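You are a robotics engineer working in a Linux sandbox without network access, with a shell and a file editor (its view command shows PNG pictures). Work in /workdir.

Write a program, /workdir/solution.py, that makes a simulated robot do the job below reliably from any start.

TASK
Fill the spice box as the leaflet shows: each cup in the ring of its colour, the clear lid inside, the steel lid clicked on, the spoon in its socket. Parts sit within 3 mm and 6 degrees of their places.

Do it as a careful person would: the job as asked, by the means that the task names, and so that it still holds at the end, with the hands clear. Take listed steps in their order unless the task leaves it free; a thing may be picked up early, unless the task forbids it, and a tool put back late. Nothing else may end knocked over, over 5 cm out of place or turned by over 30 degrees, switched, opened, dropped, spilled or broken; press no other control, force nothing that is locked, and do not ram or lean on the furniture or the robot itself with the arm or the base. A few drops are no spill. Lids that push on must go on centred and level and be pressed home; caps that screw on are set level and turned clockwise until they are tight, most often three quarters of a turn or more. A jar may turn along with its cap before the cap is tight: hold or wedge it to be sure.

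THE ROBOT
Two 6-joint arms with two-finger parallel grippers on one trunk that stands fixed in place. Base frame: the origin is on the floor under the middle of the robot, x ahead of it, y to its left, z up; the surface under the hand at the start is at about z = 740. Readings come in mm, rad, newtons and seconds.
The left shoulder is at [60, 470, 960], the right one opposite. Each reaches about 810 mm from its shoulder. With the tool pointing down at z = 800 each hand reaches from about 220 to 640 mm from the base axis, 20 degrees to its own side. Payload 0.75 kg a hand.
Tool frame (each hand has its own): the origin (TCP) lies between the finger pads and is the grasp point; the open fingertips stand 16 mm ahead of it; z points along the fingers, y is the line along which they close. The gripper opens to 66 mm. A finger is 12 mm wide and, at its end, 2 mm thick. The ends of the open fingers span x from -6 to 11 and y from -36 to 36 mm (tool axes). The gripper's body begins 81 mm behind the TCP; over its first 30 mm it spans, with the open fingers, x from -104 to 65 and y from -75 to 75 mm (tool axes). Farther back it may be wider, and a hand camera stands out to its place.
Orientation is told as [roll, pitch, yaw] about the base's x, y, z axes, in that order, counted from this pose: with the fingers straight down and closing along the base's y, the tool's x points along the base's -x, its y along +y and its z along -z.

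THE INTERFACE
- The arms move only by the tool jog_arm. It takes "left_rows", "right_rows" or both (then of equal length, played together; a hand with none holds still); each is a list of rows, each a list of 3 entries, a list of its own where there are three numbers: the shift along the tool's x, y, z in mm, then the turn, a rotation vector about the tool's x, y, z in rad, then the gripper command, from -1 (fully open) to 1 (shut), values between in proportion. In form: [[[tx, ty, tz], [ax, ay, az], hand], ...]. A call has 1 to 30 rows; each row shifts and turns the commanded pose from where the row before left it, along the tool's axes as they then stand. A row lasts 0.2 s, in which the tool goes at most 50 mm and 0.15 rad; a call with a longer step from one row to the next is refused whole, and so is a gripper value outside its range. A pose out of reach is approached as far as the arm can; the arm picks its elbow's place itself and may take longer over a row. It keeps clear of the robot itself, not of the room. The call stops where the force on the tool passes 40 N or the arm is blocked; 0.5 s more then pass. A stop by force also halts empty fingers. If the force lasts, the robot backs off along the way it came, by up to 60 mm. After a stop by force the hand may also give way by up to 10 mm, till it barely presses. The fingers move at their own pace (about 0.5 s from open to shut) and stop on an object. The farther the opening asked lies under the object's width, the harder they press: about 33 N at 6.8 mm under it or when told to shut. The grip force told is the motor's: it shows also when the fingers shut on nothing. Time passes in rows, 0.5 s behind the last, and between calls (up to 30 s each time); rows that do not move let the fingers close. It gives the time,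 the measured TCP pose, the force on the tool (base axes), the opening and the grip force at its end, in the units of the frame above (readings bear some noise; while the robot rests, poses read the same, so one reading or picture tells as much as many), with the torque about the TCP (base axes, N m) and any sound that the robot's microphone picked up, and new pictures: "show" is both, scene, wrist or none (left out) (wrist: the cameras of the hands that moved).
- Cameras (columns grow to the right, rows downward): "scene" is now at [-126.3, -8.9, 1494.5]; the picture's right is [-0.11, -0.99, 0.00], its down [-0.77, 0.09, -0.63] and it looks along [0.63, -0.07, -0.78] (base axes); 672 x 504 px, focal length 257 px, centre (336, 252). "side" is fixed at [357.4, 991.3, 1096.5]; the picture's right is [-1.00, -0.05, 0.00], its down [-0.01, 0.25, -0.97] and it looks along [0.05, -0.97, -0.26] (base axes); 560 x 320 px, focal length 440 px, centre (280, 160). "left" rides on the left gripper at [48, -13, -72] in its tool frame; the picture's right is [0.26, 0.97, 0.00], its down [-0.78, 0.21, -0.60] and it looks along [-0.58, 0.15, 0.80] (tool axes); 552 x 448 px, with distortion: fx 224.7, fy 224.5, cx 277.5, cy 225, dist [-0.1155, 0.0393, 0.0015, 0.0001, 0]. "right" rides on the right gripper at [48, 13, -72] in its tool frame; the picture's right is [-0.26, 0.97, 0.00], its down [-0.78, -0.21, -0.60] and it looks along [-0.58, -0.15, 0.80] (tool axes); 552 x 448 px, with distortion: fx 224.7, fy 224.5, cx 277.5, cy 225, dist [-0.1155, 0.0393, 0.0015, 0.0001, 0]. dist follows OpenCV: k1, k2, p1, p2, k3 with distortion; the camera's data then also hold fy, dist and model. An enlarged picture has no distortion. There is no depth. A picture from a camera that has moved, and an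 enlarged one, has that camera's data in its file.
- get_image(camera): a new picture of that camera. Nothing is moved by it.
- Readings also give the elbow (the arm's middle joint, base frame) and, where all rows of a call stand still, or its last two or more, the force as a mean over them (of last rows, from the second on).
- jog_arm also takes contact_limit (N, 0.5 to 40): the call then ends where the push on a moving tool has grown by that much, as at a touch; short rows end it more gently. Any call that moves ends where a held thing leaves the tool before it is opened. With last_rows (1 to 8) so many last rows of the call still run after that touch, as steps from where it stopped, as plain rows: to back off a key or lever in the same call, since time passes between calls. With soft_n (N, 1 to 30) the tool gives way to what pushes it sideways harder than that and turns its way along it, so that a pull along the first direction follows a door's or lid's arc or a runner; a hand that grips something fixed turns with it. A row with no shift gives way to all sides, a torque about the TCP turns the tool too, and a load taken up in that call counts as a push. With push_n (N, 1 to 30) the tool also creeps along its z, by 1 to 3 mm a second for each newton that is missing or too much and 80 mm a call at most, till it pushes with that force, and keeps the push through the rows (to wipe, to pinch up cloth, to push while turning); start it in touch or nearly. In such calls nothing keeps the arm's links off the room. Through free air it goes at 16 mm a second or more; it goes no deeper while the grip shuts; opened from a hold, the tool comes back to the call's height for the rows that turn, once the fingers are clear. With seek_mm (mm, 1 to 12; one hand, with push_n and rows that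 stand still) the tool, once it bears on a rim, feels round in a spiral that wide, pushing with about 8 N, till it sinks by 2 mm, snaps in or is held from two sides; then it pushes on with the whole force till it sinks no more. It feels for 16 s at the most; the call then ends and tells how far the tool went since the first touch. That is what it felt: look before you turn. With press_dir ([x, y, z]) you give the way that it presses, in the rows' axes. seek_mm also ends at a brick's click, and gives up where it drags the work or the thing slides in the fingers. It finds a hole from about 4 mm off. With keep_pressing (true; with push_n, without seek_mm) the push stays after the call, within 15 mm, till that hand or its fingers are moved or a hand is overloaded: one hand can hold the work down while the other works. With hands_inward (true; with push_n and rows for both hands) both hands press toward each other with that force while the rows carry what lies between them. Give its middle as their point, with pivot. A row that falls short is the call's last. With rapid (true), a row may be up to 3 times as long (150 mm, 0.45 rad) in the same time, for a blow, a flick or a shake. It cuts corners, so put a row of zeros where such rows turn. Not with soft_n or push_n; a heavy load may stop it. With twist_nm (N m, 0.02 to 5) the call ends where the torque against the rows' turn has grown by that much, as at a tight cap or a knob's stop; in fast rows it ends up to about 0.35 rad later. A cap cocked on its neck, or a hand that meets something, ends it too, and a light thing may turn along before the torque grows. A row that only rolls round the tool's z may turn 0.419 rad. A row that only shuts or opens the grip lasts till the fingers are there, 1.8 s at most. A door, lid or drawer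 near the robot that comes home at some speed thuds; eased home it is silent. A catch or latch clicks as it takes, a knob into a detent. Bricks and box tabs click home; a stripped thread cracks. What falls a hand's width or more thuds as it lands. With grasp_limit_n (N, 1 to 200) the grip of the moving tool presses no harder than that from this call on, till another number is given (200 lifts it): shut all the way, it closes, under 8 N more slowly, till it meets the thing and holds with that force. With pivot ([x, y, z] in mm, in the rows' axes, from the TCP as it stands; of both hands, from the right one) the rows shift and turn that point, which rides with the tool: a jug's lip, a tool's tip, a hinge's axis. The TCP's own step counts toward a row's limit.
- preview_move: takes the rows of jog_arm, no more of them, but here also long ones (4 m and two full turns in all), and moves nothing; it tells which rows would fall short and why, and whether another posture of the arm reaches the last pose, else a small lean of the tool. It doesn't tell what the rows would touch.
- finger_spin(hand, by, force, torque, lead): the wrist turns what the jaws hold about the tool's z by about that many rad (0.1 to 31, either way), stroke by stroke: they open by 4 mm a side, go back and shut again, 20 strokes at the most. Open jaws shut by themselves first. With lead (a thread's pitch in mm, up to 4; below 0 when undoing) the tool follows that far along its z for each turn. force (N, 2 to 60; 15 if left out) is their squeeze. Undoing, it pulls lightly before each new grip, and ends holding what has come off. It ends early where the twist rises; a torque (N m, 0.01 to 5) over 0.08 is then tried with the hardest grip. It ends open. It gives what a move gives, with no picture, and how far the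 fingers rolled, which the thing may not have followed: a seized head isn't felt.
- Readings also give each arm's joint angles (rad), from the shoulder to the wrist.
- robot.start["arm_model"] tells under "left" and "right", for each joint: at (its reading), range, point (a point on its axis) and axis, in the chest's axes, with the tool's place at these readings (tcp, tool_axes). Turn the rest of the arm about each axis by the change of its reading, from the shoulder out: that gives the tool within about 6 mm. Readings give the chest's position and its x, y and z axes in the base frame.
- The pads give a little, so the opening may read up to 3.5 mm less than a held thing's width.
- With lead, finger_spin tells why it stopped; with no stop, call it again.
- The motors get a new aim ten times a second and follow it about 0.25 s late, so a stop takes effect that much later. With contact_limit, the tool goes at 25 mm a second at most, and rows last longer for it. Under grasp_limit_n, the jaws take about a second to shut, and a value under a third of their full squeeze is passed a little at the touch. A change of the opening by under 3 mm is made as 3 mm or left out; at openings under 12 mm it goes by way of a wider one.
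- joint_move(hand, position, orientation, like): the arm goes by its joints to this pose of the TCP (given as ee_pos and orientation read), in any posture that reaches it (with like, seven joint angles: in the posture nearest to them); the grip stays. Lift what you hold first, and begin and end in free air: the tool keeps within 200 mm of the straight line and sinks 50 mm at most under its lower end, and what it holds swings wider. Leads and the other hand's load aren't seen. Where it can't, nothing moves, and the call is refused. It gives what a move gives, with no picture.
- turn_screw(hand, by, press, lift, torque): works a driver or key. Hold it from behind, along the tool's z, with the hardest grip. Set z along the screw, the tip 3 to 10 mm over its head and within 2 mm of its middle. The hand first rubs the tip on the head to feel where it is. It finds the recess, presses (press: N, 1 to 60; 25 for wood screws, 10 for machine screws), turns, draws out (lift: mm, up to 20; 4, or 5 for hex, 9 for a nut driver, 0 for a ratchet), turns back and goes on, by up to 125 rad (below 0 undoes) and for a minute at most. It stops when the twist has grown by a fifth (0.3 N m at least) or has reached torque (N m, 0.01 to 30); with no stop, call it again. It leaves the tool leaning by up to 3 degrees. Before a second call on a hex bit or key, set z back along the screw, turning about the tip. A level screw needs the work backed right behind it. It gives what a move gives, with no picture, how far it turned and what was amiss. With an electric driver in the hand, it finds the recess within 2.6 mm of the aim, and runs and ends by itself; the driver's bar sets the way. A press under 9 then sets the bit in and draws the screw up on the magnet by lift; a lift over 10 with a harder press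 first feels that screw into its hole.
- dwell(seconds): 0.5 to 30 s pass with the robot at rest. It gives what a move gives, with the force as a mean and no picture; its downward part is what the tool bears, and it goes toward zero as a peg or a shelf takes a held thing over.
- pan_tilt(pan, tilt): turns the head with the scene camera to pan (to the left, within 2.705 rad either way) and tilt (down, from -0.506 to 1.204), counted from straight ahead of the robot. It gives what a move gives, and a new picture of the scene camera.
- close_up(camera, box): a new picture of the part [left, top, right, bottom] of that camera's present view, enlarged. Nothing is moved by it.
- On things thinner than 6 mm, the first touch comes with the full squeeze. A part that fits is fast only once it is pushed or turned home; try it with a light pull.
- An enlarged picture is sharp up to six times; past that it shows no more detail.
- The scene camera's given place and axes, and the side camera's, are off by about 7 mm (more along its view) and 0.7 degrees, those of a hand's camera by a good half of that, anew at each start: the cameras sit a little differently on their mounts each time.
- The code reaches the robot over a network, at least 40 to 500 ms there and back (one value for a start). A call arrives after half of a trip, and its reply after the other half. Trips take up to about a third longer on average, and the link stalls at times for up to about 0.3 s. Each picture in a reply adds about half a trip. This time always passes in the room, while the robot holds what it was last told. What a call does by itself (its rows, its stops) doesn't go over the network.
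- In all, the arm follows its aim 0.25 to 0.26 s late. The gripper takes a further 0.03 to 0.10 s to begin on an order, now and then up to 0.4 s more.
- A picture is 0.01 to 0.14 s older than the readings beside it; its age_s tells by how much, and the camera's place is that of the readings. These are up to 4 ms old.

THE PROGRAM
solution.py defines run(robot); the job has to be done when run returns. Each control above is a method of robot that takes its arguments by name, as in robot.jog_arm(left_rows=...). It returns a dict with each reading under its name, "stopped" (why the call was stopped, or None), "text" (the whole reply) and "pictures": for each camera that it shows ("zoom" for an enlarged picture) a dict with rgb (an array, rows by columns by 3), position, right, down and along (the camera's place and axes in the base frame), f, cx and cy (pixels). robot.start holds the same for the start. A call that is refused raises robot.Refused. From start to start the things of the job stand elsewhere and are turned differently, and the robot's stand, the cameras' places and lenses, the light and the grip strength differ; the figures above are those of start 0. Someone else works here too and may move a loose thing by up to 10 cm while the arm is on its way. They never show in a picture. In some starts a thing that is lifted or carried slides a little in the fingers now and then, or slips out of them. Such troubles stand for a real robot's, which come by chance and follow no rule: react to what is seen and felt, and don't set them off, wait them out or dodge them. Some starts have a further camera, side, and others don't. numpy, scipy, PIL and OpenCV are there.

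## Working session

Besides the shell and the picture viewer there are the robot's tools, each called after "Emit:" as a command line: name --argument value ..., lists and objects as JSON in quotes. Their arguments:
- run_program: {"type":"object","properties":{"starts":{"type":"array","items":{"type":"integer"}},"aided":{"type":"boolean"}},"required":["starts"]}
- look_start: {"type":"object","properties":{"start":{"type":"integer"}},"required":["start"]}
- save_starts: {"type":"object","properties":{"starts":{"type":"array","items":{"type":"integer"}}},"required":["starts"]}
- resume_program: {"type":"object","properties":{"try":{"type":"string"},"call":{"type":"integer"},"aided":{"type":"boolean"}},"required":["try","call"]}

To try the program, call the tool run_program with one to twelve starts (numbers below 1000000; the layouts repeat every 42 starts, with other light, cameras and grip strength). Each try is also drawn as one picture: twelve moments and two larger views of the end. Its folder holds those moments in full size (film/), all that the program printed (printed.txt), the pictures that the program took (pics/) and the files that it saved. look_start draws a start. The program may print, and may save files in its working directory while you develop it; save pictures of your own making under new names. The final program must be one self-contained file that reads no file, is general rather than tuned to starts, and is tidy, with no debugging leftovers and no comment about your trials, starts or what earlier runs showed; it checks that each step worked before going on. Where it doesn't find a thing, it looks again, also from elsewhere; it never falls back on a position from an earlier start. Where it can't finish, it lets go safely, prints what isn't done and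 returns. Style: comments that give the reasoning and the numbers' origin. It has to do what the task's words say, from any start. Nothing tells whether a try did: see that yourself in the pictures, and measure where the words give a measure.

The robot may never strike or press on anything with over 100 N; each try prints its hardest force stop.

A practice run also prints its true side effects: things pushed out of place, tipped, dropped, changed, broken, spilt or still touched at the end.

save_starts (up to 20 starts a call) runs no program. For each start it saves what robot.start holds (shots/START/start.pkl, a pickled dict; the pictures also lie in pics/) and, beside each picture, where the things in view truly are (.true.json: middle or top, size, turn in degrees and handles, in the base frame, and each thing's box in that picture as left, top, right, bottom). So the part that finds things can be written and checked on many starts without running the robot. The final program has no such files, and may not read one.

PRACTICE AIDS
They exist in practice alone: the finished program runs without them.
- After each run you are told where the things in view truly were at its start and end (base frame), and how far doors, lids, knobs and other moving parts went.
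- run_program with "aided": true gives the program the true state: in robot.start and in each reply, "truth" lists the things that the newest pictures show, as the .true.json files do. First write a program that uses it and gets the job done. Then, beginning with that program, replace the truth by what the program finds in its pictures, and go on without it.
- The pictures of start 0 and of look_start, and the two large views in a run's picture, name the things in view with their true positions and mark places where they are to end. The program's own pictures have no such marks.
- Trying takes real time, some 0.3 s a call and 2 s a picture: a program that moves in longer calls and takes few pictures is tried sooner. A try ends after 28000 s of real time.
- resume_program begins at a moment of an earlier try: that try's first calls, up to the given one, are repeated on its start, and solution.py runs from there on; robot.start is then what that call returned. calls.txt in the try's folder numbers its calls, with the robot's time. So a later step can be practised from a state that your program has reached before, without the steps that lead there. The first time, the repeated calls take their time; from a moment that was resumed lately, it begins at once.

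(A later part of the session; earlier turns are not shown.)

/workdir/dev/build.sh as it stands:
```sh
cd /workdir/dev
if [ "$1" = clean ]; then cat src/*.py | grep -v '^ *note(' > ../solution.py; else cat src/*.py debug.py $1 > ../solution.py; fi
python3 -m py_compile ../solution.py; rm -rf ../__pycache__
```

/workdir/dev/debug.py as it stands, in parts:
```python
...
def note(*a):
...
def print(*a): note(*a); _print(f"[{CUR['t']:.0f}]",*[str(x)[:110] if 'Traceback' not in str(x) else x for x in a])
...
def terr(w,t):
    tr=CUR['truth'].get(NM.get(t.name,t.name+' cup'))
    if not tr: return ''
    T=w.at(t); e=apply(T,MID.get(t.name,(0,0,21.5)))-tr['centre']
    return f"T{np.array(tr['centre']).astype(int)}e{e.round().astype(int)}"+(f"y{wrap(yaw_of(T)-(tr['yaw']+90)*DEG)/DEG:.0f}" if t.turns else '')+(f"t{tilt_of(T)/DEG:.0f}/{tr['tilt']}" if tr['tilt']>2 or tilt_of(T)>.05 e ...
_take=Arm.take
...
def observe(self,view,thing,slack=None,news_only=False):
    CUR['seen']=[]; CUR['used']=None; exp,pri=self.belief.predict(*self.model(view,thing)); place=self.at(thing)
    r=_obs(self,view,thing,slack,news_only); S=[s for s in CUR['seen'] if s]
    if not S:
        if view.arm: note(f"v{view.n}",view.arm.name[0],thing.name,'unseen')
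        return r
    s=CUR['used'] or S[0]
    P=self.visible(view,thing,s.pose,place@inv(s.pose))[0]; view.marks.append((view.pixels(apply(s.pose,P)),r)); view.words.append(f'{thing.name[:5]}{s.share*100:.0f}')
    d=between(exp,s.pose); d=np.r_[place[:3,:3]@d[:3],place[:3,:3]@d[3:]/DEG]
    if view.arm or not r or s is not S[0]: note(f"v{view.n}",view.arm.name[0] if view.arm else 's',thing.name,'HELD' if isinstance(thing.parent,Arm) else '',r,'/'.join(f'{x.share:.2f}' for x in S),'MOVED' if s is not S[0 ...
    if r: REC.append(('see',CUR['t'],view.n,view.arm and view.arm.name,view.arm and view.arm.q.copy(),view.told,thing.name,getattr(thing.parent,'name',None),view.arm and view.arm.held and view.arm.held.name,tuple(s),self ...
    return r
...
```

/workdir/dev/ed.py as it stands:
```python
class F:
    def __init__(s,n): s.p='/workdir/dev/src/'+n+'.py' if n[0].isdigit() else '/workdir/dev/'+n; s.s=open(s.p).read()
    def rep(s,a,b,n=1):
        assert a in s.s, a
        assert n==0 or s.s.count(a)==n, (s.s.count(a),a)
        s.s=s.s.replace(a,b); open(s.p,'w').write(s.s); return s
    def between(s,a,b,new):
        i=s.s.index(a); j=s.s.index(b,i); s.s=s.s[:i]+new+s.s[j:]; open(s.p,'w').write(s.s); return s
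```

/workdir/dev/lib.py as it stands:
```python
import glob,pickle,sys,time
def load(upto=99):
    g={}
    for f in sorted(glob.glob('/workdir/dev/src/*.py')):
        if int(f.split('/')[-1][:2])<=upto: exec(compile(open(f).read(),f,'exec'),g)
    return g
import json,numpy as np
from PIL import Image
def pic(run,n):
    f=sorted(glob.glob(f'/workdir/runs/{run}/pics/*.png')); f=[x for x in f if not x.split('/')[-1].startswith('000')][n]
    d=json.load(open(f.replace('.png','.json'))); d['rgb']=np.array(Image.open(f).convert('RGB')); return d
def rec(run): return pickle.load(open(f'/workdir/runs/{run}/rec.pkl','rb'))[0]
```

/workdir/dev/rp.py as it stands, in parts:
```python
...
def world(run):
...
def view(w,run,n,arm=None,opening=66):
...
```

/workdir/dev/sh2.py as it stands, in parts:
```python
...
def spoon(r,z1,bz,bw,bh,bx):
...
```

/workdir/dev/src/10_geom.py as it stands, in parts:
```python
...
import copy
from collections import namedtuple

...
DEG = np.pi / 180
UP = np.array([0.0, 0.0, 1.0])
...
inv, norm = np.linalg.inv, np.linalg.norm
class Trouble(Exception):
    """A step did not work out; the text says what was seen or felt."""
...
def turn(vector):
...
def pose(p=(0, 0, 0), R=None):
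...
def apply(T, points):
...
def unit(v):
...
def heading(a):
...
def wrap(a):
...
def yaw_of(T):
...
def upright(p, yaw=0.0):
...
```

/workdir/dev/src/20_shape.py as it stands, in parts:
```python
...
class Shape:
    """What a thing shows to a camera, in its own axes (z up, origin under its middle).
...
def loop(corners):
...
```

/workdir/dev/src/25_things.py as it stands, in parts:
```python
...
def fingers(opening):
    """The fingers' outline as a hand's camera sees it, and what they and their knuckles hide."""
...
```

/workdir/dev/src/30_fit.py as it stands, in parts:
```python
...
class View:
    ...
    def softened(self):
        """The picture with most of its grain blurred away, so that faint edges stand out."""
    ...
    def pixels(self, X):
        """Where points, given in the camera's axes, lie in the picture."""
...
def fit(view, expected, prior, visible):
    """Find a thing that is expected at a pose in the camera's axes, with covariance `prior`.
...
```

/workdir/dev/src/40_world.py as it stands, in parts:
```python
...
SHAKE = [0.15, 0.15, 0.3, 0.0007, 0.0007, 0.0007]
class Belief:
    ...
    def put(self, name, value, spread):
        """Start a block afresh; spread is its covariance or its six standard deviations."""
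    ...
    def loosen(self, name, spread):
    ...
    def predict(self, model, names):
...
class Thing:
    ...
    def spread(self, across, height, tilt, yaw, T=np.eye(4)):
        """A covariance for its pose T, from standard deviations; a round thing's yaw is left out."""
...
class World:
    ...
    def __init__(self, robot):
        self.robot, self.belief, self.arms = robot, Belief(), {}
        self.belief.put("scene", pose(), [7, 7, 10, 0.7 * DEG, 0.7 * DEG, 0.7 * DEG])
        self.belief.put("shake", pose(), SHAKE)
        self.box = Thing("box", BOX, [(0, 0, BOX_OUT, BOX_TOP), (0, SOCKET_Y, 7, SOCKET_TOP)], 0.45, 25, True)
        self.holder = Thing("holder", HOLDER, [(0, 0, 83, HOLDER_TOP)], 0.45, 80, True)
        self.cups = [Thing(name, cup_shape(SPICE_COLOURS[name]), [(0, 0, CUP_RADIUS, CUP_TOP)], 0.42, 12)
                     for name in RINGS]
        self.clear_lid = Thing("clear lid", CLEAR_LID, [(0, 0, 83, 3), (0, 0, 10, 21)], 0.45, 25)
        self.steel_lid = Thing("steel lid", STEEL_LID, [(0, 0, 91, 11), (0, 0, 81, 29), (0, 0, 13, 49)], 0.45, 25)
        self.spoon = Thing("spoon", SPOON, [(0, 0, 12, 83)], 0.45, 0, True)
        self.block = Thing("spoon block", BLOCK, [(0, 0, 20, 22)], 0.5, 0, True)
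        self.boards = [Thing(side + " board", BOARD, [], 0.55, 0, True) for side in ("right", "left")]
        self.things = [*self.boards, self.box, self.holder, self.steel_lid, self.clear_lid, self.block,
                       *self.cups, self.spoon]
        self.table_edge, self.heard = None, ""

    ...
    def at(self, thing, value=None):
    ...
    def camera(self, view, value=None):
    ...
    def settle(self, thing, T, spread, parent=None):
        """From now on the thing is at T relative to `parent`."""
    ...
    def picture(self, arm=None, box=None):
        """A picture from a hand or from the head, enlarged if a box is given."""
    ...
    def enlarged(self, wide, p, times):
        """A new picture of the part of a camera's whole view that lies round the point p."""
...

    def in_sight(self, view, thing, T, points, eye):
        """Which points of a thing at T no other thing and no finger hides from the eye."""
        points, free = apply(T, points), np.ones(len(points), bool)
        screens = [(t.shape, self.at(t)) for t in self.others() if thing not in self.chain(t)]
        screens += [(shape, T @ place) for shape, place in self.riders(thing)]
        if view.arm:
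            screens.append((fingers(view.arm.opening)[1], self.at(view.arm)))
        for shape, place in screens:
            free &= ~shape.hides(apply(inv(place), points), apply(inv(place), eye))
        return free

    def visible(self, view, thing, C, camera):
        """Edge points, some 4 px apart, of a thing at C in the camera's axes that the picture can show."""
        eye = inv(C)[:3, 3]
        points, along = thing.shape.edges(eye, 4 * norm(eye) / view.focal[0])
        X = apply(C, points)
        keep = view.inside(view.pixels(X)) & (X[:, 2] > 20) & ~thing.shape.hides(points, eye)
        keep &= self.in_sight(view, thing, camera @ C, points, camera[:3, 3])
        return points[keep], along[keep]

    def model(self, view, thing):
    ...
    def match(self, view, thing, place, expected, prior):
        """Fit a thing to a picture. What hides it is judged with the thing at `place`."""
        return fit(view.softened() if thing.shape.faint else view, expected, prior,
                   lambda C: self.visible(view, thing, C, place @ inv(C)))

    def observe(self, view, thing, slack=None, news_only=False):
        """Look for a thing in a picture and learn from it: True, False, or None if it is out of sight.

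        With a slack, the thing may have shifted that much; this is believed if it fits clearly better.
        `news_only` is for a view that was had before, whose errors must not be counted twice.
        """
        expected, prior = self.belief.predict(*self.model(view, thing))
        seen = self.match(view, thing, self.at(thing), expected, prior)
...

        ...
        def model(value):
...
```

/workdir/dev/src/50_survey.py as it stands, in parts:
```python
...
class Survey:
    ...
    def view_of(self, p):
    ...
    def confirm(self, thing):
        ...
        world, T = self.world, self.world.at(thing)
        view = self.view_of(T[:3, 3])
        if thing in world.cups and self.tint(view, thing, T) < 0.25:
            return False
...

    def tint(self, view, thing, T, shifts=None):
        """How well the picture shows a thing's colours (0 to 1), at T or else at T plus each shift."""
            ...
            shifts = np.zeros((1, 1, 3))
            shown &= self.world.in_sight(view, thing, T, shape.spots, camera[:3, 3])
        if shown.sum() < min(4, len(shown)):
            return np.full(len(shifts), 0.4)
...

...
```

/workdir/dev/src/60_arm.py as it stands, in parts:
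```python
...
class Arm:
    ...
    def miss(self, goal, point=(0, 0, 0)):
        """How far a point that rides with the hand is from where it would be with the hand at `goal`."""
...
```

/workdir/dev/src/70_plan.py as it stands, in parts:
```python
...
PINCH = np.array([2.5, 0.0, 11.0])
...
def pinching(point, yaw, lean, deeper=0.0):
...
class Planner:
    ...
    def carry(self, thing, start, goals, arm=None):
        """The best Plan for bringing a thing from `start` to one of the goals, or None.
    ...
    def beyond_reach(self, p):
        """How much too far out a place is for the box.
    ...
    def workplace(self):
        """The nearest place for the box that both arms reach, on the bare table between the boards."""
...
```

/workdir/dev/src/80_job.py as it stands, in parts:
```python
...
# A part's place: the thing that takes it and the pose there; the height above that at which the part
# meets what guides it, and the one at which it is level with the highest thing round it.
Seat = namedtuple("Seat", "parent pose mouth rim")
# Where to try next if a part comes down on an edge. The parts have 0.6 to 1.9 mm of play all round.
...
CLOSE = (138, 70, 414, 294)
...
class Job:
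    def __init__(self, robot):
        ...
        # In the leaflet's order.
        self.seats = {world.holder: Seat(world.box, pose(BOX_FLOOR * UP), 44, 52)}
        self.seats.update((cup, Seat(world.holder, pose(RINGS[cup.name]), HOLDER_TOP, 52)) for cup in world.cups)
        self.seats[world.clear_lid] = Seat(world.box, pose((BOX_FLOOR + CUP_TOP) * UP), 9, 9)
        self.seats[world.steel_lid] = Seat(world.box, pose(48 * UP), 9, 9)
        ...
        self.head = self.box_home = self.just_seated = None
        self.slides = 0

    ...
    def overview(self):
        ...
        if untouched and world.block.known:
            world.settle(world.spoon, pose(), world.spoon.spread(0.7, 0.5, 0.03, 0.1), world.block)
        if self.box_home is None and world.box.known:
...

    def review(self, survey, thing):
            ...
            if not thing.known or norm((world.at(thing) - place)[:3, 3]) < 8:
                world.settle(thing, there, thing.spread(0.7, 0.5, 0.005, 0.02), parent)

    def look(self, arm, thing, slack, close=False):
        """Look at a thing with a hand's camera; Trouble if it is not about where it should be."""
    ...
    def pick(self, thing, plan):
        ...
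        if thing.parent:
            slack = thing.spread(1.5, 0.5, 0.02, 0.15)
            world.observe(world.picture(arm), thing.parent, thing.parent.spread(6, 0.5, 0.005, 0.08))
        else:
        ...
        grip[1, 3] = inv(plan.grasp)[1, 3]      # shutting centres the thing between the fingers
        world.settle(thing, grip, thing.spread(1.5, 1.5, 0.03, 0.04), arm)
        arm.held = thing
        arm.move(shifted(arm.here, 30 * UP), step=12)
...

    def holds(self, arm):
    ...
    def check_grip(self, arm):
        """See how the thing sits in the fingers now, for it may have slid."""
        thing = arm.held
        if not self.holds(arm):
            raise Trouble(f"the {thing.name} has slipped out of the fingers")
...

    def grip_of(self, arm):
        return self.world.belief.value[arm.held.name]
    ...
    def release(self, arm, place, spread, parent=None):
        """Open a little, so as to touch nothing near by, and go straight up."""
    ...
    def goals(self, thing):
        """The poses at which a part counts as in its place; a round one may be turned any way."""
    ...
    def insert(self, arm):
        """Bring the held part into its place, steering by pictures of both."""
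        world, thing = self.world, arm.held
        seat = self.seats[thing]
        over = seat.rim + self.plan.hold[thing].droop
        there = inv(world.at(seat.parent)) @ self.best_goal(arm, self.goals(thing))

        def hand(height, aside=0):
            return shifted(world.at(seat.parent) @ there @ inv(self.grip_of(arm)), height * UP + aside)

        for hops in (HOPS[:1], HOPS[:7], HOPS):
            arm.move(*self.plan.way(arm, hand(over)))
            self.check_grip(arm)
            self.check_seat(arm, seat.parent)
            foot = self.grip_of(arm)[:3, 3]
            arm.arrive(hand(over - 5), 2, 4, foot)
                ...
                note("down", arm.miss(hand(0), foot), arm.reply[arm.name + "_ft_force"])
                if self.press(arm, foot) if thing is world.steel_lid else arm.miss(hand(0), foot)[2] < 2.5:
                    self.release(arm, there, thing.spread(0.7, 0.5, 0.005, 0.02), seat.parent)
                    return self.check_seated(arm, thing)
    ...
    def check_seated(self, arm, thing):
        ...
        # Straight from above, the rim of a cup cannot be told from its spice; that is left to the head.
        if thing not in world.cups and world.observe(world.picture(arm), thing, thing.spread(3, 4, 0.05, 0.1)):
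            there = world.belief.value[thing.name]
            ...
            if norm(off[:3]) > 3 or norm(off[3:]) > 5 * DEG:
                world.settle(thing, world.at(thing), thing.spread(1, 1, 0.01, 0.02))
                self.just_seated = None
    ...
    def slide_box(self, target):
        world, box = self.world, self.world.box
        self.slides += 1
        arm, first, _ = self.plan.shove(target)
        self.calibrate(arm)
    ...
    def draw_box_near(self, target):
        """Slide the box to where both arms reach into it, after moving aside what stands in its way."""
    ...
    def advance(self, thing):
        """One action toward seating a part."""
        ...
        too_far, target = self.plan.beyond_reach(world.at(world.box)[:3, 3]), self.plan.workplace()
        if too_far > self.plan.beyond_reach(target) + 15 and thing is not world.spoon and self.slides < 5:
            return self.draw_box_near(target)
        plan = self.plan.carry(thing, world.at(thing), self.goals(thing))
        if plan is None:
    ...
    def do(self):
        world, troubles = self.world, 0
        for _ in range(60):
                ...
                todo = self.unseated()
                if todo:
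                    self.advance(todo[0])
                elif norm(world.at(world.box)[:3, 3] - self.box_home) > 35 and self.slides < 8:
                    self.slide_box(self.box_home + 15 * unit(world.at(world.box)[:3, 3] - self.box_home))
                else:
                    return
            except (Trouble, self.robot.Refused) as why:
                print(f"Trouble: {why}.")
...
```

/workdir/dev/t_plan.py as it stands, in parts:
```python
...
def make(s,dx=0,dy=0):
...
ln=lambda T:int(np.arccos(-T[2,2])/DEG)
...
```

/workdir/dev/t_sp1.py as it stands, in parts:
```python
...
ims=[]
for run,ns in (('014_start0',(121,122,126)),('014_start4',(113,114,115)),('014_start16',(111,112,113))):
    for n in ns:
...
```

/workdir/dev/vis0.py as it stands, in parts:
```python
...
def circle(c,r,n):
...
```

```bash
cd /workdir/dev; cat > e1.py <<'E'
from ed import F
F('20_shape').rep('''an outline and hide what is behind them, as do plates (x, y, z, r) and blocks (corner points).
    tints (points, colour) are patches of known colour. `faint` is for a thing that can be seen through.
''','''an outline and hide what is behind them. Plates (x, y, z, r) and blocks (corner points) only hide, and
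    domes (centre, r, x0), the parts of balls past x0, only give an outline. tints (points, colour) are
    patches of known colour. `faint` is for a thing that can be seen through.
''').rep('''blocks=(), tints=(), faint=False):
        self.faint = faint
''','''blocks=(), domes=(), tints=(), faint=False):
        self.domes, self.faint = list(domes), faint
''').rep('''        for a, b in np.array(lines, float):''','''        for centre, r, x0 in self.domes:
            axes = np.linalg.svd([eye - centre])[2][[1, 2, 0]]
            a = np.arange(0, 2 * np.pi, step / r)
            ring = centre + r * heading(a) @ axes + (eye - centre) * (r / norm(eye - centre)) ** 2
            points.append(ring[ring[:, 0] > x0])
            along.append((heading(a + np.pi / 2) @ axes)[ring[:, 0] > x0])
        for a, b in np.array(lines, float):''')
F('25_things').between('SPOON = Shape(','BLOCK = ','''BOWL = [(-2.7, 12 * np.cos(a), 71 + 12 * np.sin(a)) for a in np.arange(20) * np.pi / 10]
SPOON = Shape(lines=loop(BOWL), rims=[(0, 0, 1.5, 2.6)], walls=[(0, 0, 3, 2, 58)],
              domes=[(np.array([-13.3, 0, 71]), 16, -2.7)],
              blocks=[[(x, y * s, 71 + (z - 71) * s) for x, s in ((-2.3, 0.9), (0.8, 0.55), (2.2, 0)) for _, y, z in BOWL]])
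''')
F('40_world').rep('''yaw, T=np.eye(4)):
        """A covariance for its pose T, from standard deviations; a round thing's yaw is left out."""
''','''yaw, T=np.eye(4), pivot=(0, 0, 0)):
        """A covariance for its pose T if it tips about `pivot`; a round thing's yaw is left out."""
''').rep('''@ T[:3, :3]
        return cov
''','''@ T[:3, :3]
        lever = np.eye(6)
        lever[:3, 3:] = np.cross(pivot, np.eye(3)).T
        return lever @ cov @ lever.T
''')
E
python3 e1.py; cat > t_sp2.py <<'E'
from rp import *
ims=[]
for run,ns in (('014_start0',(120,121,122,126)),('014_start13',(105,106)),('014_start4',(112,113,114,115)),('014_start16',(110,111,112,113))):
    j,w,R=world(run); arm=w.arms['right']; sp=w.spoon
    w.settle(sp,pose(),np.ones(6),w.block)
    for t in w.things:
        if t not in (sp,w.block): t.known=False
    blk=[r[-1] for r in R if r[0]=='see' and r[6]=='spoon block' and r[3]=='right'][0]; w.settle(w.block,upright(blk[:3,3],yaw_of(w.at(w.boards[0]))),np.array([.5,.5,.5,.001,.001,.005]))
    for k,n in enumerate(ns):
        held=k>=2; v=view(w,run,n,arm,4.5 if held else 26); w.belief.put('shake',pose(),SHAKE)
        if not held:
            w.settle(sp,pose(),sp.spread(.4,.3,.015,.015,pivot=11*UP),w.block); slack=sp.spread(.3,.3,.05,.03,pivot=11*UP)
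        else:
            lean=10*DEG*(run=='014_start4'); best=None
            G=min((pinching(70*UP,f,l) for f in(-np.pi/2,np.pi/2) for l in (lean,-lean)),key=lambda G:norm(between(arm.here,blk@G)[3:]))
            if k==2: w.settle(sp,inv(G),sp.spread(1.5,1.5,.03,.03,pivot=70*UP),arm)
            slack=sp.spread(2,3,.1,.03,pivot=70*UP)
        exp,pri=w.belief.predict(*w.model(v,sp)); place=w.at(sp)
        S=[w.match(v,sp,place,exp,pri+x) for x in (0,slack)]
        print(run,n,*[f'{s.share:.2f} {between(exp,s.pose)*[1,1,1,57,57,57]}' if s else None for s in S])
        im=cv2.resize((255*(v.rgb)**0.6).astype(np.uint8),None,fx=1.6,fy=1.6,interpolation=cv2.INTER_CUBIC)
        for s,c in zip(S,((0,255,0),(255,0,0))):
            if s:
                for u in v.pixels(apply(s.pose,w.visible(v,sp,s.pose,place@inv(s.pose))[0])): cv2.circle(im,tuple(np.round((u+.5)*1.6-.5).astype(int)),1,c,-1)
        ims.append(im[112:512,320:540])
        w.observe(v,sp,slack)
Image.fromarray(np.vstack([np.hstack(ims[:7]),np.hstack(ims[7:])])).save('m.png')
E
rm -f m.png; python3 t_sp2.py
```

```text
014_start0 120 0.77 [ 1.9  0.4 -0.5  0.8 -2.3 -4.4] 0.71 [ 2.5  0.8  0.2 -1.1 -2.7 -3.7]
014_start0 121 0.74 [-0.8 -1.3 -1.3 -0.1 -1.2 -0. ] 0.73 [-0.7 -1.2 -1.2 -0.  -1.3 -0. ]
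014_start0 122 0.89 [-0.1 -1.3  0.  -0.1  0.7 -0. ] None
014_start0 126 None 0.47 [ 9.2 -1.4 -3.3  0.  -5.9 -2.6]
014_start13 105 0.71 [ 0.7 -0.2  0.3 -0.9 -0.8 -1.2] 0.70 [ 0.6 -1.1  0.5 -2.4 -0.7 -1.8]
014_start13 106 0.80 [ 0.1  1.9  0.6  0.5 -0.5 -1.4] 0.79 [ 0.   1.6  0.9  0.3 -0.6 -1.5]
014_start4 112 0.60 [ 0.3 -0.8  0.5  1.  -0.4  0.7] None
014_start4 113 0.71 [ 0.6 -0.4  0.4  1.7 -0.9 -0.3] 0.54 [-0.3  1.5  0.5 -0.4  3.2 -1.6]
014_start4 114 0.80 [ 1.   2.6 -1.   2.1 -0.6  1.1] None
014_start4 115 0.78 [-0.2 -1.6  2.   0.4 -0.2  0. ] 0.80 [-0.6 -2.9  2.5 -0.5  0.1 -0. ]
014_start16 110 0.74 [ 0.3  0.   1.3 -0.6 -0.5  0.1] 0.74 [ 0.3 -0.4  1.1 -1.  -0.5  0.1]
014_start16 111 0.79 [-0.2  1.2  1.3  0.3 -0.2 -0.9] 0.80 [-0.1  1.4  1.5  0.6 -0.3 -0.9]
014_start16 112 0.82 [ 0.9 -0.9 -0.7 -1.2 -0.2  0.3] 0.25 [ 6.8  6.6 -2.6  0.6 -3.4 -0.1]
014_start16 113 0.86 [-0.1 -0.1  0.4 -0.   0.1 -0.3] None
```

View /workdir/dev/m.png

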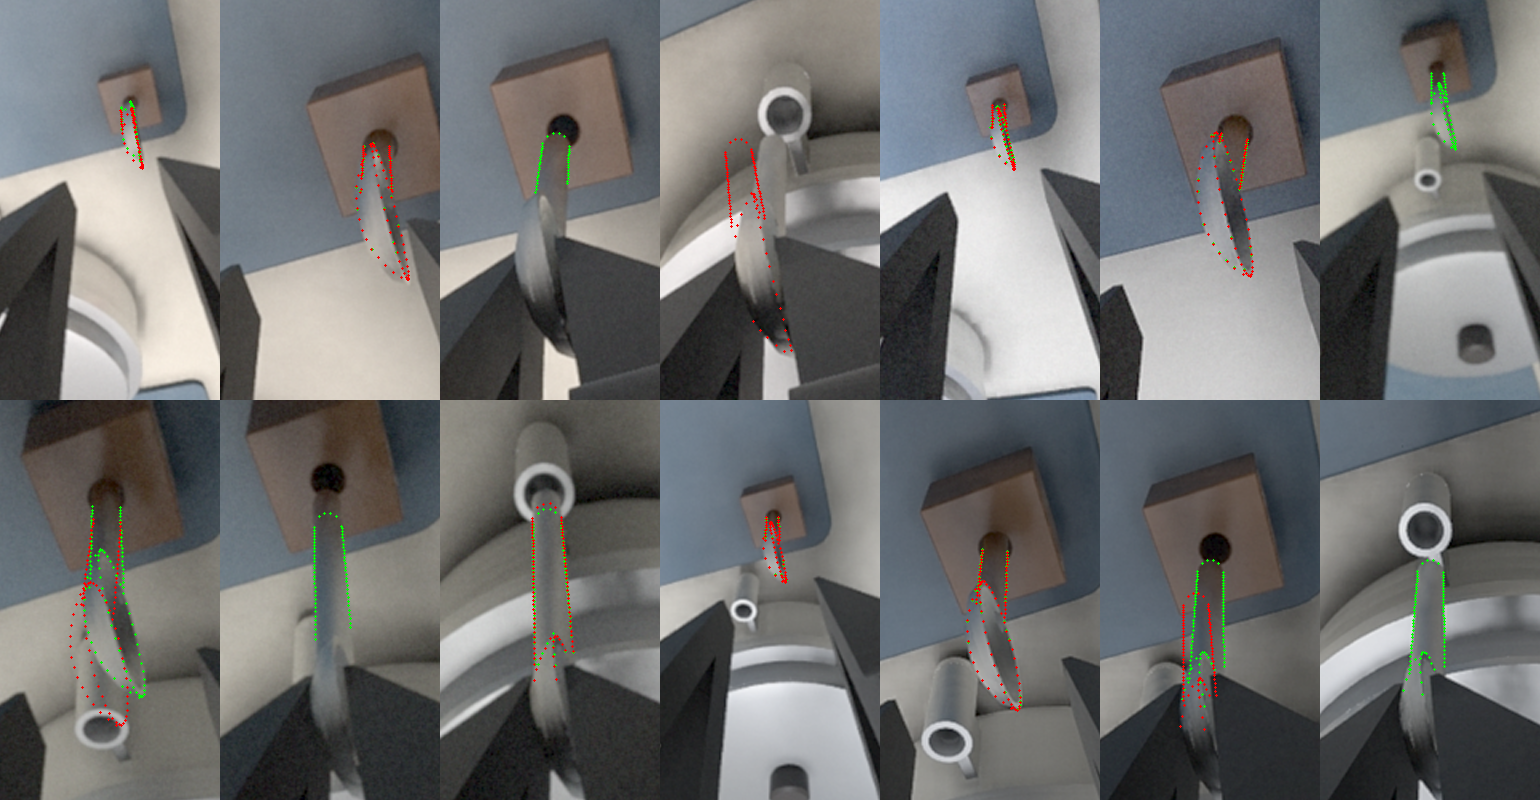

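```bash
cd /workdir/dev; cat > e2.py <<'E'
from ed import F
F('40_world').rep('''    def in_sight(self, view, thing, T, points, eye):
        """Which points of a thing at T no other thing and no finger hides from the eye."""
        points, free = apply(T, points), np.ones(len(points), bool)
''','''    def in_sight(self, view, thing, T, points, camera):
        """Which points of a thing at T no other thing and no finger hides from the camera."""
        points, eye, free = apply(T, points), camera[:3, 3], np.ones(len(points), bool)
''').rep('''[1], self.at(view.arm)))''','''[1], camera @ inv(self.belief.value[view.arm.mount])))''').rep('''camera @ C, points, camera[:3, 3])''','''camera @ C, points, camera)''').between('''        """Fit a thing to a picture. What''','''    def observe''','''        """Fit a thing to a picture. Unless a hand holds it, what hides it is judged with it at `place`."""
        held = isinstance(thing.parent, Arm)
        return fit(view.softened() if thing.shape.faint else view, expected, prior,
                   lambda C: self.visible(view, thing, C, place @ inv(expected if held else C)))

''')
F('50_survey').rep('shape.spots, camera[:3, 3])\n        if shown','shape.spots, camera)\n        if shown')
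E
python3 e2.py; rm -f m.png; python3 t_sp2.py
cat > t_home.py <<'E'
from t_plan import *
for s in range(20):
    j,w=make(s); home=w.at(w.box)[:3,3].copy(); wp=j.plan.workplace(); yaw=yaw_of(w.at(w.box))
    for t,seat in j.seats.items():
        if t is not w.spoon: w.settle(t,seat.pose,np.ones(6),seat.parent)
    out=[]
    for back in (0,30):
        w.settle(w.box,upright(home+back*unit(wp-home),yaw),np.ones(6)); p=j.plan.carry(w.spoon,w.at(w.spoon),j.goals(w.spoon))
        out.append(f'{p.arm.name[0]}{ln(p.grasp)} {p.price:.0f}' if p else 'NONE')
    print(s,home.round(),f'{yaw/DEG:.0f}',(wp-home).round(),*out)
E
python3 t_home.py
```

```text
014_start0 120 0.77 [ 1.9  0.4 -0.5  0.8 -2.3 -4.4] 0.71 [ 2.5  0.8  0.2 -1.1 -2.7 -3.7]
014_start0 121 0.74 [-0.8 -1.3 -1.3 -0.1 -1.2 -0. ] 0.73 [-0.7 -1.2 -1.2 -0.  -1.3 -0. ]
014_start0 122 0.85 [-0.  -1.1 -0.8  0.5  0.3 -0.7] None
014_start0 126 0.76 [ 0.4 -0.7  1.3  0.5 -0.2 -0.7] None
014_start13 105 0.71 [ 0.7 -0.2  0.1 -0.8 -0.8 -1.1] 0.70 [ 0.6 -0.9 -0.3 -1.3 -0.7 -1.3]
014_start13 106 0.79 [ 0.   1.8  0.7  0.4 -0.5 -1.4] 0.79 [ 0.1  2.   0.8  0.7 -0.6 -1.5]
014_start4 112 0.60 [ 0.3 -0.8  0.5  1.  -0.4  0.7] 0.61 [ 0.4  0.1  0.9  2.  -0.5  0.8]
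014_start4 113 0.72 [ 0.6 -0.4  0.4  1.7 -0.9 -0.3] 0.53 [-0.3  1.5 -0.2 -0.7  3.3 -1.2]
014_start4 114 0.76 [ 0.9  2.5 -0.8  2.2 -0.6  1. ] 0.77 [ 1.1  3.2  0.5  3.5 -1.   0.8]
014_start4 115 0.77 [-0.4 -2.   2.3 -0.1 -0.  -0.5] 0.83 [-1.2 -5.3  0.5 -3.7  0.9 -0.7]
014_start16 110 0.74 [ 0.3  0.   1.3 -0.6 -0.5  0.1] 0.74 [ 0.2 -0.4  1.1 -0.9 -0.4  0.1]
014_start16 111 0.78 [-0.1  1.1  0.1 -0.7 -0.1 -0.6] 0.80 [-0.2  1.3  1.4  0.5 -0.3 -1. ]
014_start16 112 0.84 [ 0.9 -0.9 -0.8 -1.3 -0.1  0.3] None
014_start16 113 0.86 [-0.1 -0.1  0.3 -0.   0.1 -0.3] None
0 [490.  31. 740.] 0 [-65. -19.   0.] r18 6 r10 4
1 [490. -19. 740.] 0 [-23.  -5.   0.] r10 4 r0 3
2 [535. -18. 740.] 5 [-68.  -6.   0.] r18 8 r10 5
3 [490. -19. 740.] 0 [-23.  -5.   0.] r10 4 r0 3
4 [540.  81. 740.] 0 [-148.  -13.    0.] r37 16 r25 11
5 [473.  87. 740.] 1 [-131.  -19.    0.] r18 8 r18 6
6 [496.  37. 740.] -3 [-79. -21.   0.] r18 6 r10 4
7 [490.  81. 740.] 0 [-148.  -13.    0.] r25 9 r18 6
8 [490.  31. 740.] 0 [-73. -15.   0.] r18 6 r10 4
9 [502.  29. 740.] -2 [-85. -13.   0.] r18 6 r10 4
10 [484.  43. 740.] -1 [-59. -31.   0.] r18 6 r10 4
11 [490.  31. 740.] 0 [-64. -19.   0.] r18 6 r10 4
12 [540.  31. 740.] 0 [-123.  -15.    0.] r25 10 r18 7
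13 [499. -65. 740.] -6 [-48.  29.   0.] r0 3 r0 2
14 [503.  40. 740.] 2 [-86. -24.   0.] r18 8 r10 5
15 [476.  29. 740.] -1 [-59. -13.   0.] r10 5 r10 3
16 [590.  31. 740.] 0 [-153.  -15.    0.] r44 20 r30 13
17 [474.  85. 740.] 4 [-123.  -25.    0.] r18 9 r18 6
18 [490.  31. 740.] 0 [-49. -31.   0.] r18 6 r10 4
19 [490. -69. 740.] 0 [-47.  29.   0.] r0 3 r0 2
```

```bash
cd /workdir/dev; cat > e3.py <<'E'
from ed import F
F('40_world').rep('''        if view.arm:
            screens.append((fingers(view.arm.opening)[1], camera @ inv(self.belief.value[view.arm.mount])))
''','''        if view.arm:
            screens.append((fingers(view.arm.opening)[1], camera @ inv(self.belief.value[view.arm.mount])))
        elif isinstance(thing.parent, Arm):
            screens.append((fingers(thing.parent.opening)[1], self.at(thing.parent)))
''').rep('''        return lever @ cov @ lever.T
''','''        return lever @ cov @ lever.T

    def play(self, share=1.0):
        """How far it can shift where it is seated. The spoon can lean by 5 degrees, in block or socket."""
        if self.shape is SPOON:
            return self.spread(0.4, 0.3, 0.05 * share, 0.03 * share, pivot=13 * UP)
        return self.spread(0.7 * share, 0.5, 0.005 * share, 0.02 * share)
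''')
J=F('80_job')
J.rep('''world.spoon.spread(0.7, 0.5, 0.03, 0.1), world.block)''','''world.spoon.play(0.4), world.block)''')
J.rep('''world.settle(thing, there, thing.spread(0.7, 0.5, 0.005, 0.02), parent)''','''world.settle(thing, there, thing.play(), parent)''')
J.rep('''            slack = thing.spread(1.5, 0.5, 0.02, 0.15)
''','''            slack = thing.play(1.5)
''')
J.rep('''        world.settle(thing, grip, thing.spread(1.5, 1.5, 0.03, 0.04), arm)
''','''        world.settle(thing, grip, thing.spread(1.5, 1.5, 0.03, 0.03, pivot=apply(inv(grip), PINCH)), arm)
''')
J.between('''        thing = arm.held
        if not self.holds(arm):''','''    def grip_of''','''        world, thing = self.world, arm.held
        if not self.holds(arm):
            raise Trouble(f"the {thing.name} has slipped out of the fingers")
        pinch = apply(inv(self.grip_of(arm)), PINCH)
        world.belief.loosen(thing.name, thing.spread(0.3, 0.3, 0.004, 0.004, pivot=pinch))
        slack = thing.spread(3, 4, 0.1, 0.05, pivot=pinch)
        if thing is world.spoon:
            # The hand looks along the spoon, so how it has swung or slid is for the head to see.
            world.observe(world.enlarged(self.head, apply(world.at(thing), thing.middle), 6), thing, slack)
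            slack = slack / 9
        self.look(arm, thing, slack, close=thing.radius < 30)

''')
J.rep('''arm.miss(hand(0), foot)[2] < 2.5:
                    self.release(arm, there, thing.spread(0.7, 0.5, 0.005, 0.02), seat.parent)''','''arm.miss(hand(0), foot)[2] < seat.short:
                    self.release(arm, there, thing.play(), seat.parent)''')
J.rep('''what guides it, and the one at which it is level with the highest thing round it.
Seat = namedtuple("Seat", "parent pose mouth rim")''','''what guides it, and the one at which it is level with the highest thing round it; and how far
# short of its place the hand may seem to stop if the part has not come down on an edge.
Seat = namedtuple("Seat", "parent pose mouth rim short")''')
J.rep("44, 52)}","44, 52, 2.5)}").rep("HOLDER_TOP, 52))","HOLDER_TOP, 52, 2.5))").rep("UP), 9, 9)","UP), 9, 9, 2.5)",2).rep("31, 50)","31, 50, 12)")
J.between('''        if thing not in world.cups and world.observe(world.picture(arm), thing''','''                world.settle(thing, world.at(thing), thing.spread(1, 1''','''        if thing is world.spoon:
            world.observe(world.enlarged(self.head, apply(world.at(thing), thing.middle), 6), thing)
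            seen = world.observe(world.picture(arm, CLOSE), thing, thing.play(0.3) + thing.spread(0, 0, 0, 0.2))
        else:
            seen = thing not in world.cups and world.observe(world.picture(arm), thing, thing.spread(3, 4, 0.05, 0.1))
        if seen:
            there = world.belief.value[thing.name]
            off = between(seat.pose @ upright((0, 0, 0), 0 if thing.turns else yaw_of(there)), there)
            note("seated", thing.name, off[:3], off[3:] / DEG)
            if norm(off[:3]) > 3 or abs(off[5]) > 4.5 * DEG or norm(off[3:5]) > 5 * DEG and thing is not world.spoon:
''')
J.rep('''        if too_far > self.plan.beyond_reach(target) + 15 and thing is not world.spoon and self.slides < 5:
            return self.draw_box_near(target)
''','''        astray = world.at(world.box)[:3, 3] - self.box_home
        if thing is world.spoon:
            # The closed box goes back to where it stood before the spoon is put in, which sliding would turn.
            if norm(astray) > 40 and self.slides[thing] < 3:
                self.slides[thing] += 1
                return self.slide_box(self.box_home + 25 * unit(astray))
        elif too_far > self.plan.beyond_reach(target) + 15 and self.slides[thing] < 6:
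            self.slides[thing] += 1
            return self.draw_box_near(target)
''').rep('''        self.slides += 1
''','').rep("self.slides = 0","self.slides = Counter()")
J.rep('''                if todo:
                    self.advance(todo[0])
                elif norm(world.at(world.box)[:3, 3] - self.box_home) > 35 and self.slides < 8:
                    self.slide_box(self.box_home + 15 * unit(world.at(world.box)[:3, 3] - self.box_home))
                else:
                    return
''','''                if not todo:
                    return
                self.advance(todo[0])
''').rep('''        world, troubles = self.world, 0''','''        troubles = 0''')
F('10_geom').rep("import namedtuple","import Counter, namedtuple")
F('50_survey').between('''        view = self.view_of(T[:3, 3])
        if thing in world.cups and''','''    def tint''','''        view, slack = self.view_of(T[:3, 3]), thing.spread(4, 1, 0.01, 0.05, T)
        if thing in world.cups and self.tint(view, thing, T) < 0.25:
            return False
        if thing is world.spoon:
            view, slack = world.enlarged(self.wide, apply(T, thing.middle), 6), thing.play() if thing.parent else slack
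        return world.observe(view, thing, slack, news_only=True) is not False

''')
F('debug.py').rep('''+(f"y{wrap(yaw_of(T)-(tr['yaw']+90)*DEG)/DEG:.0f}" if t.turns else '')''','''+(f"y{wrap(yaw_of(T)-(tr['yaw']+90)*DEG)/DEG:.0f}@{tr['yaw']+90:.0f}" if t.turns else '')''')
E
python3 e3.py; cat > x_spoon.py <<'E'
Job.unseated=lambda self:[t for t in [self.world.spoon] if t.parent is not self.world.box]
E
sh build.sh x_spoon.py
```

```text
(no output)
```

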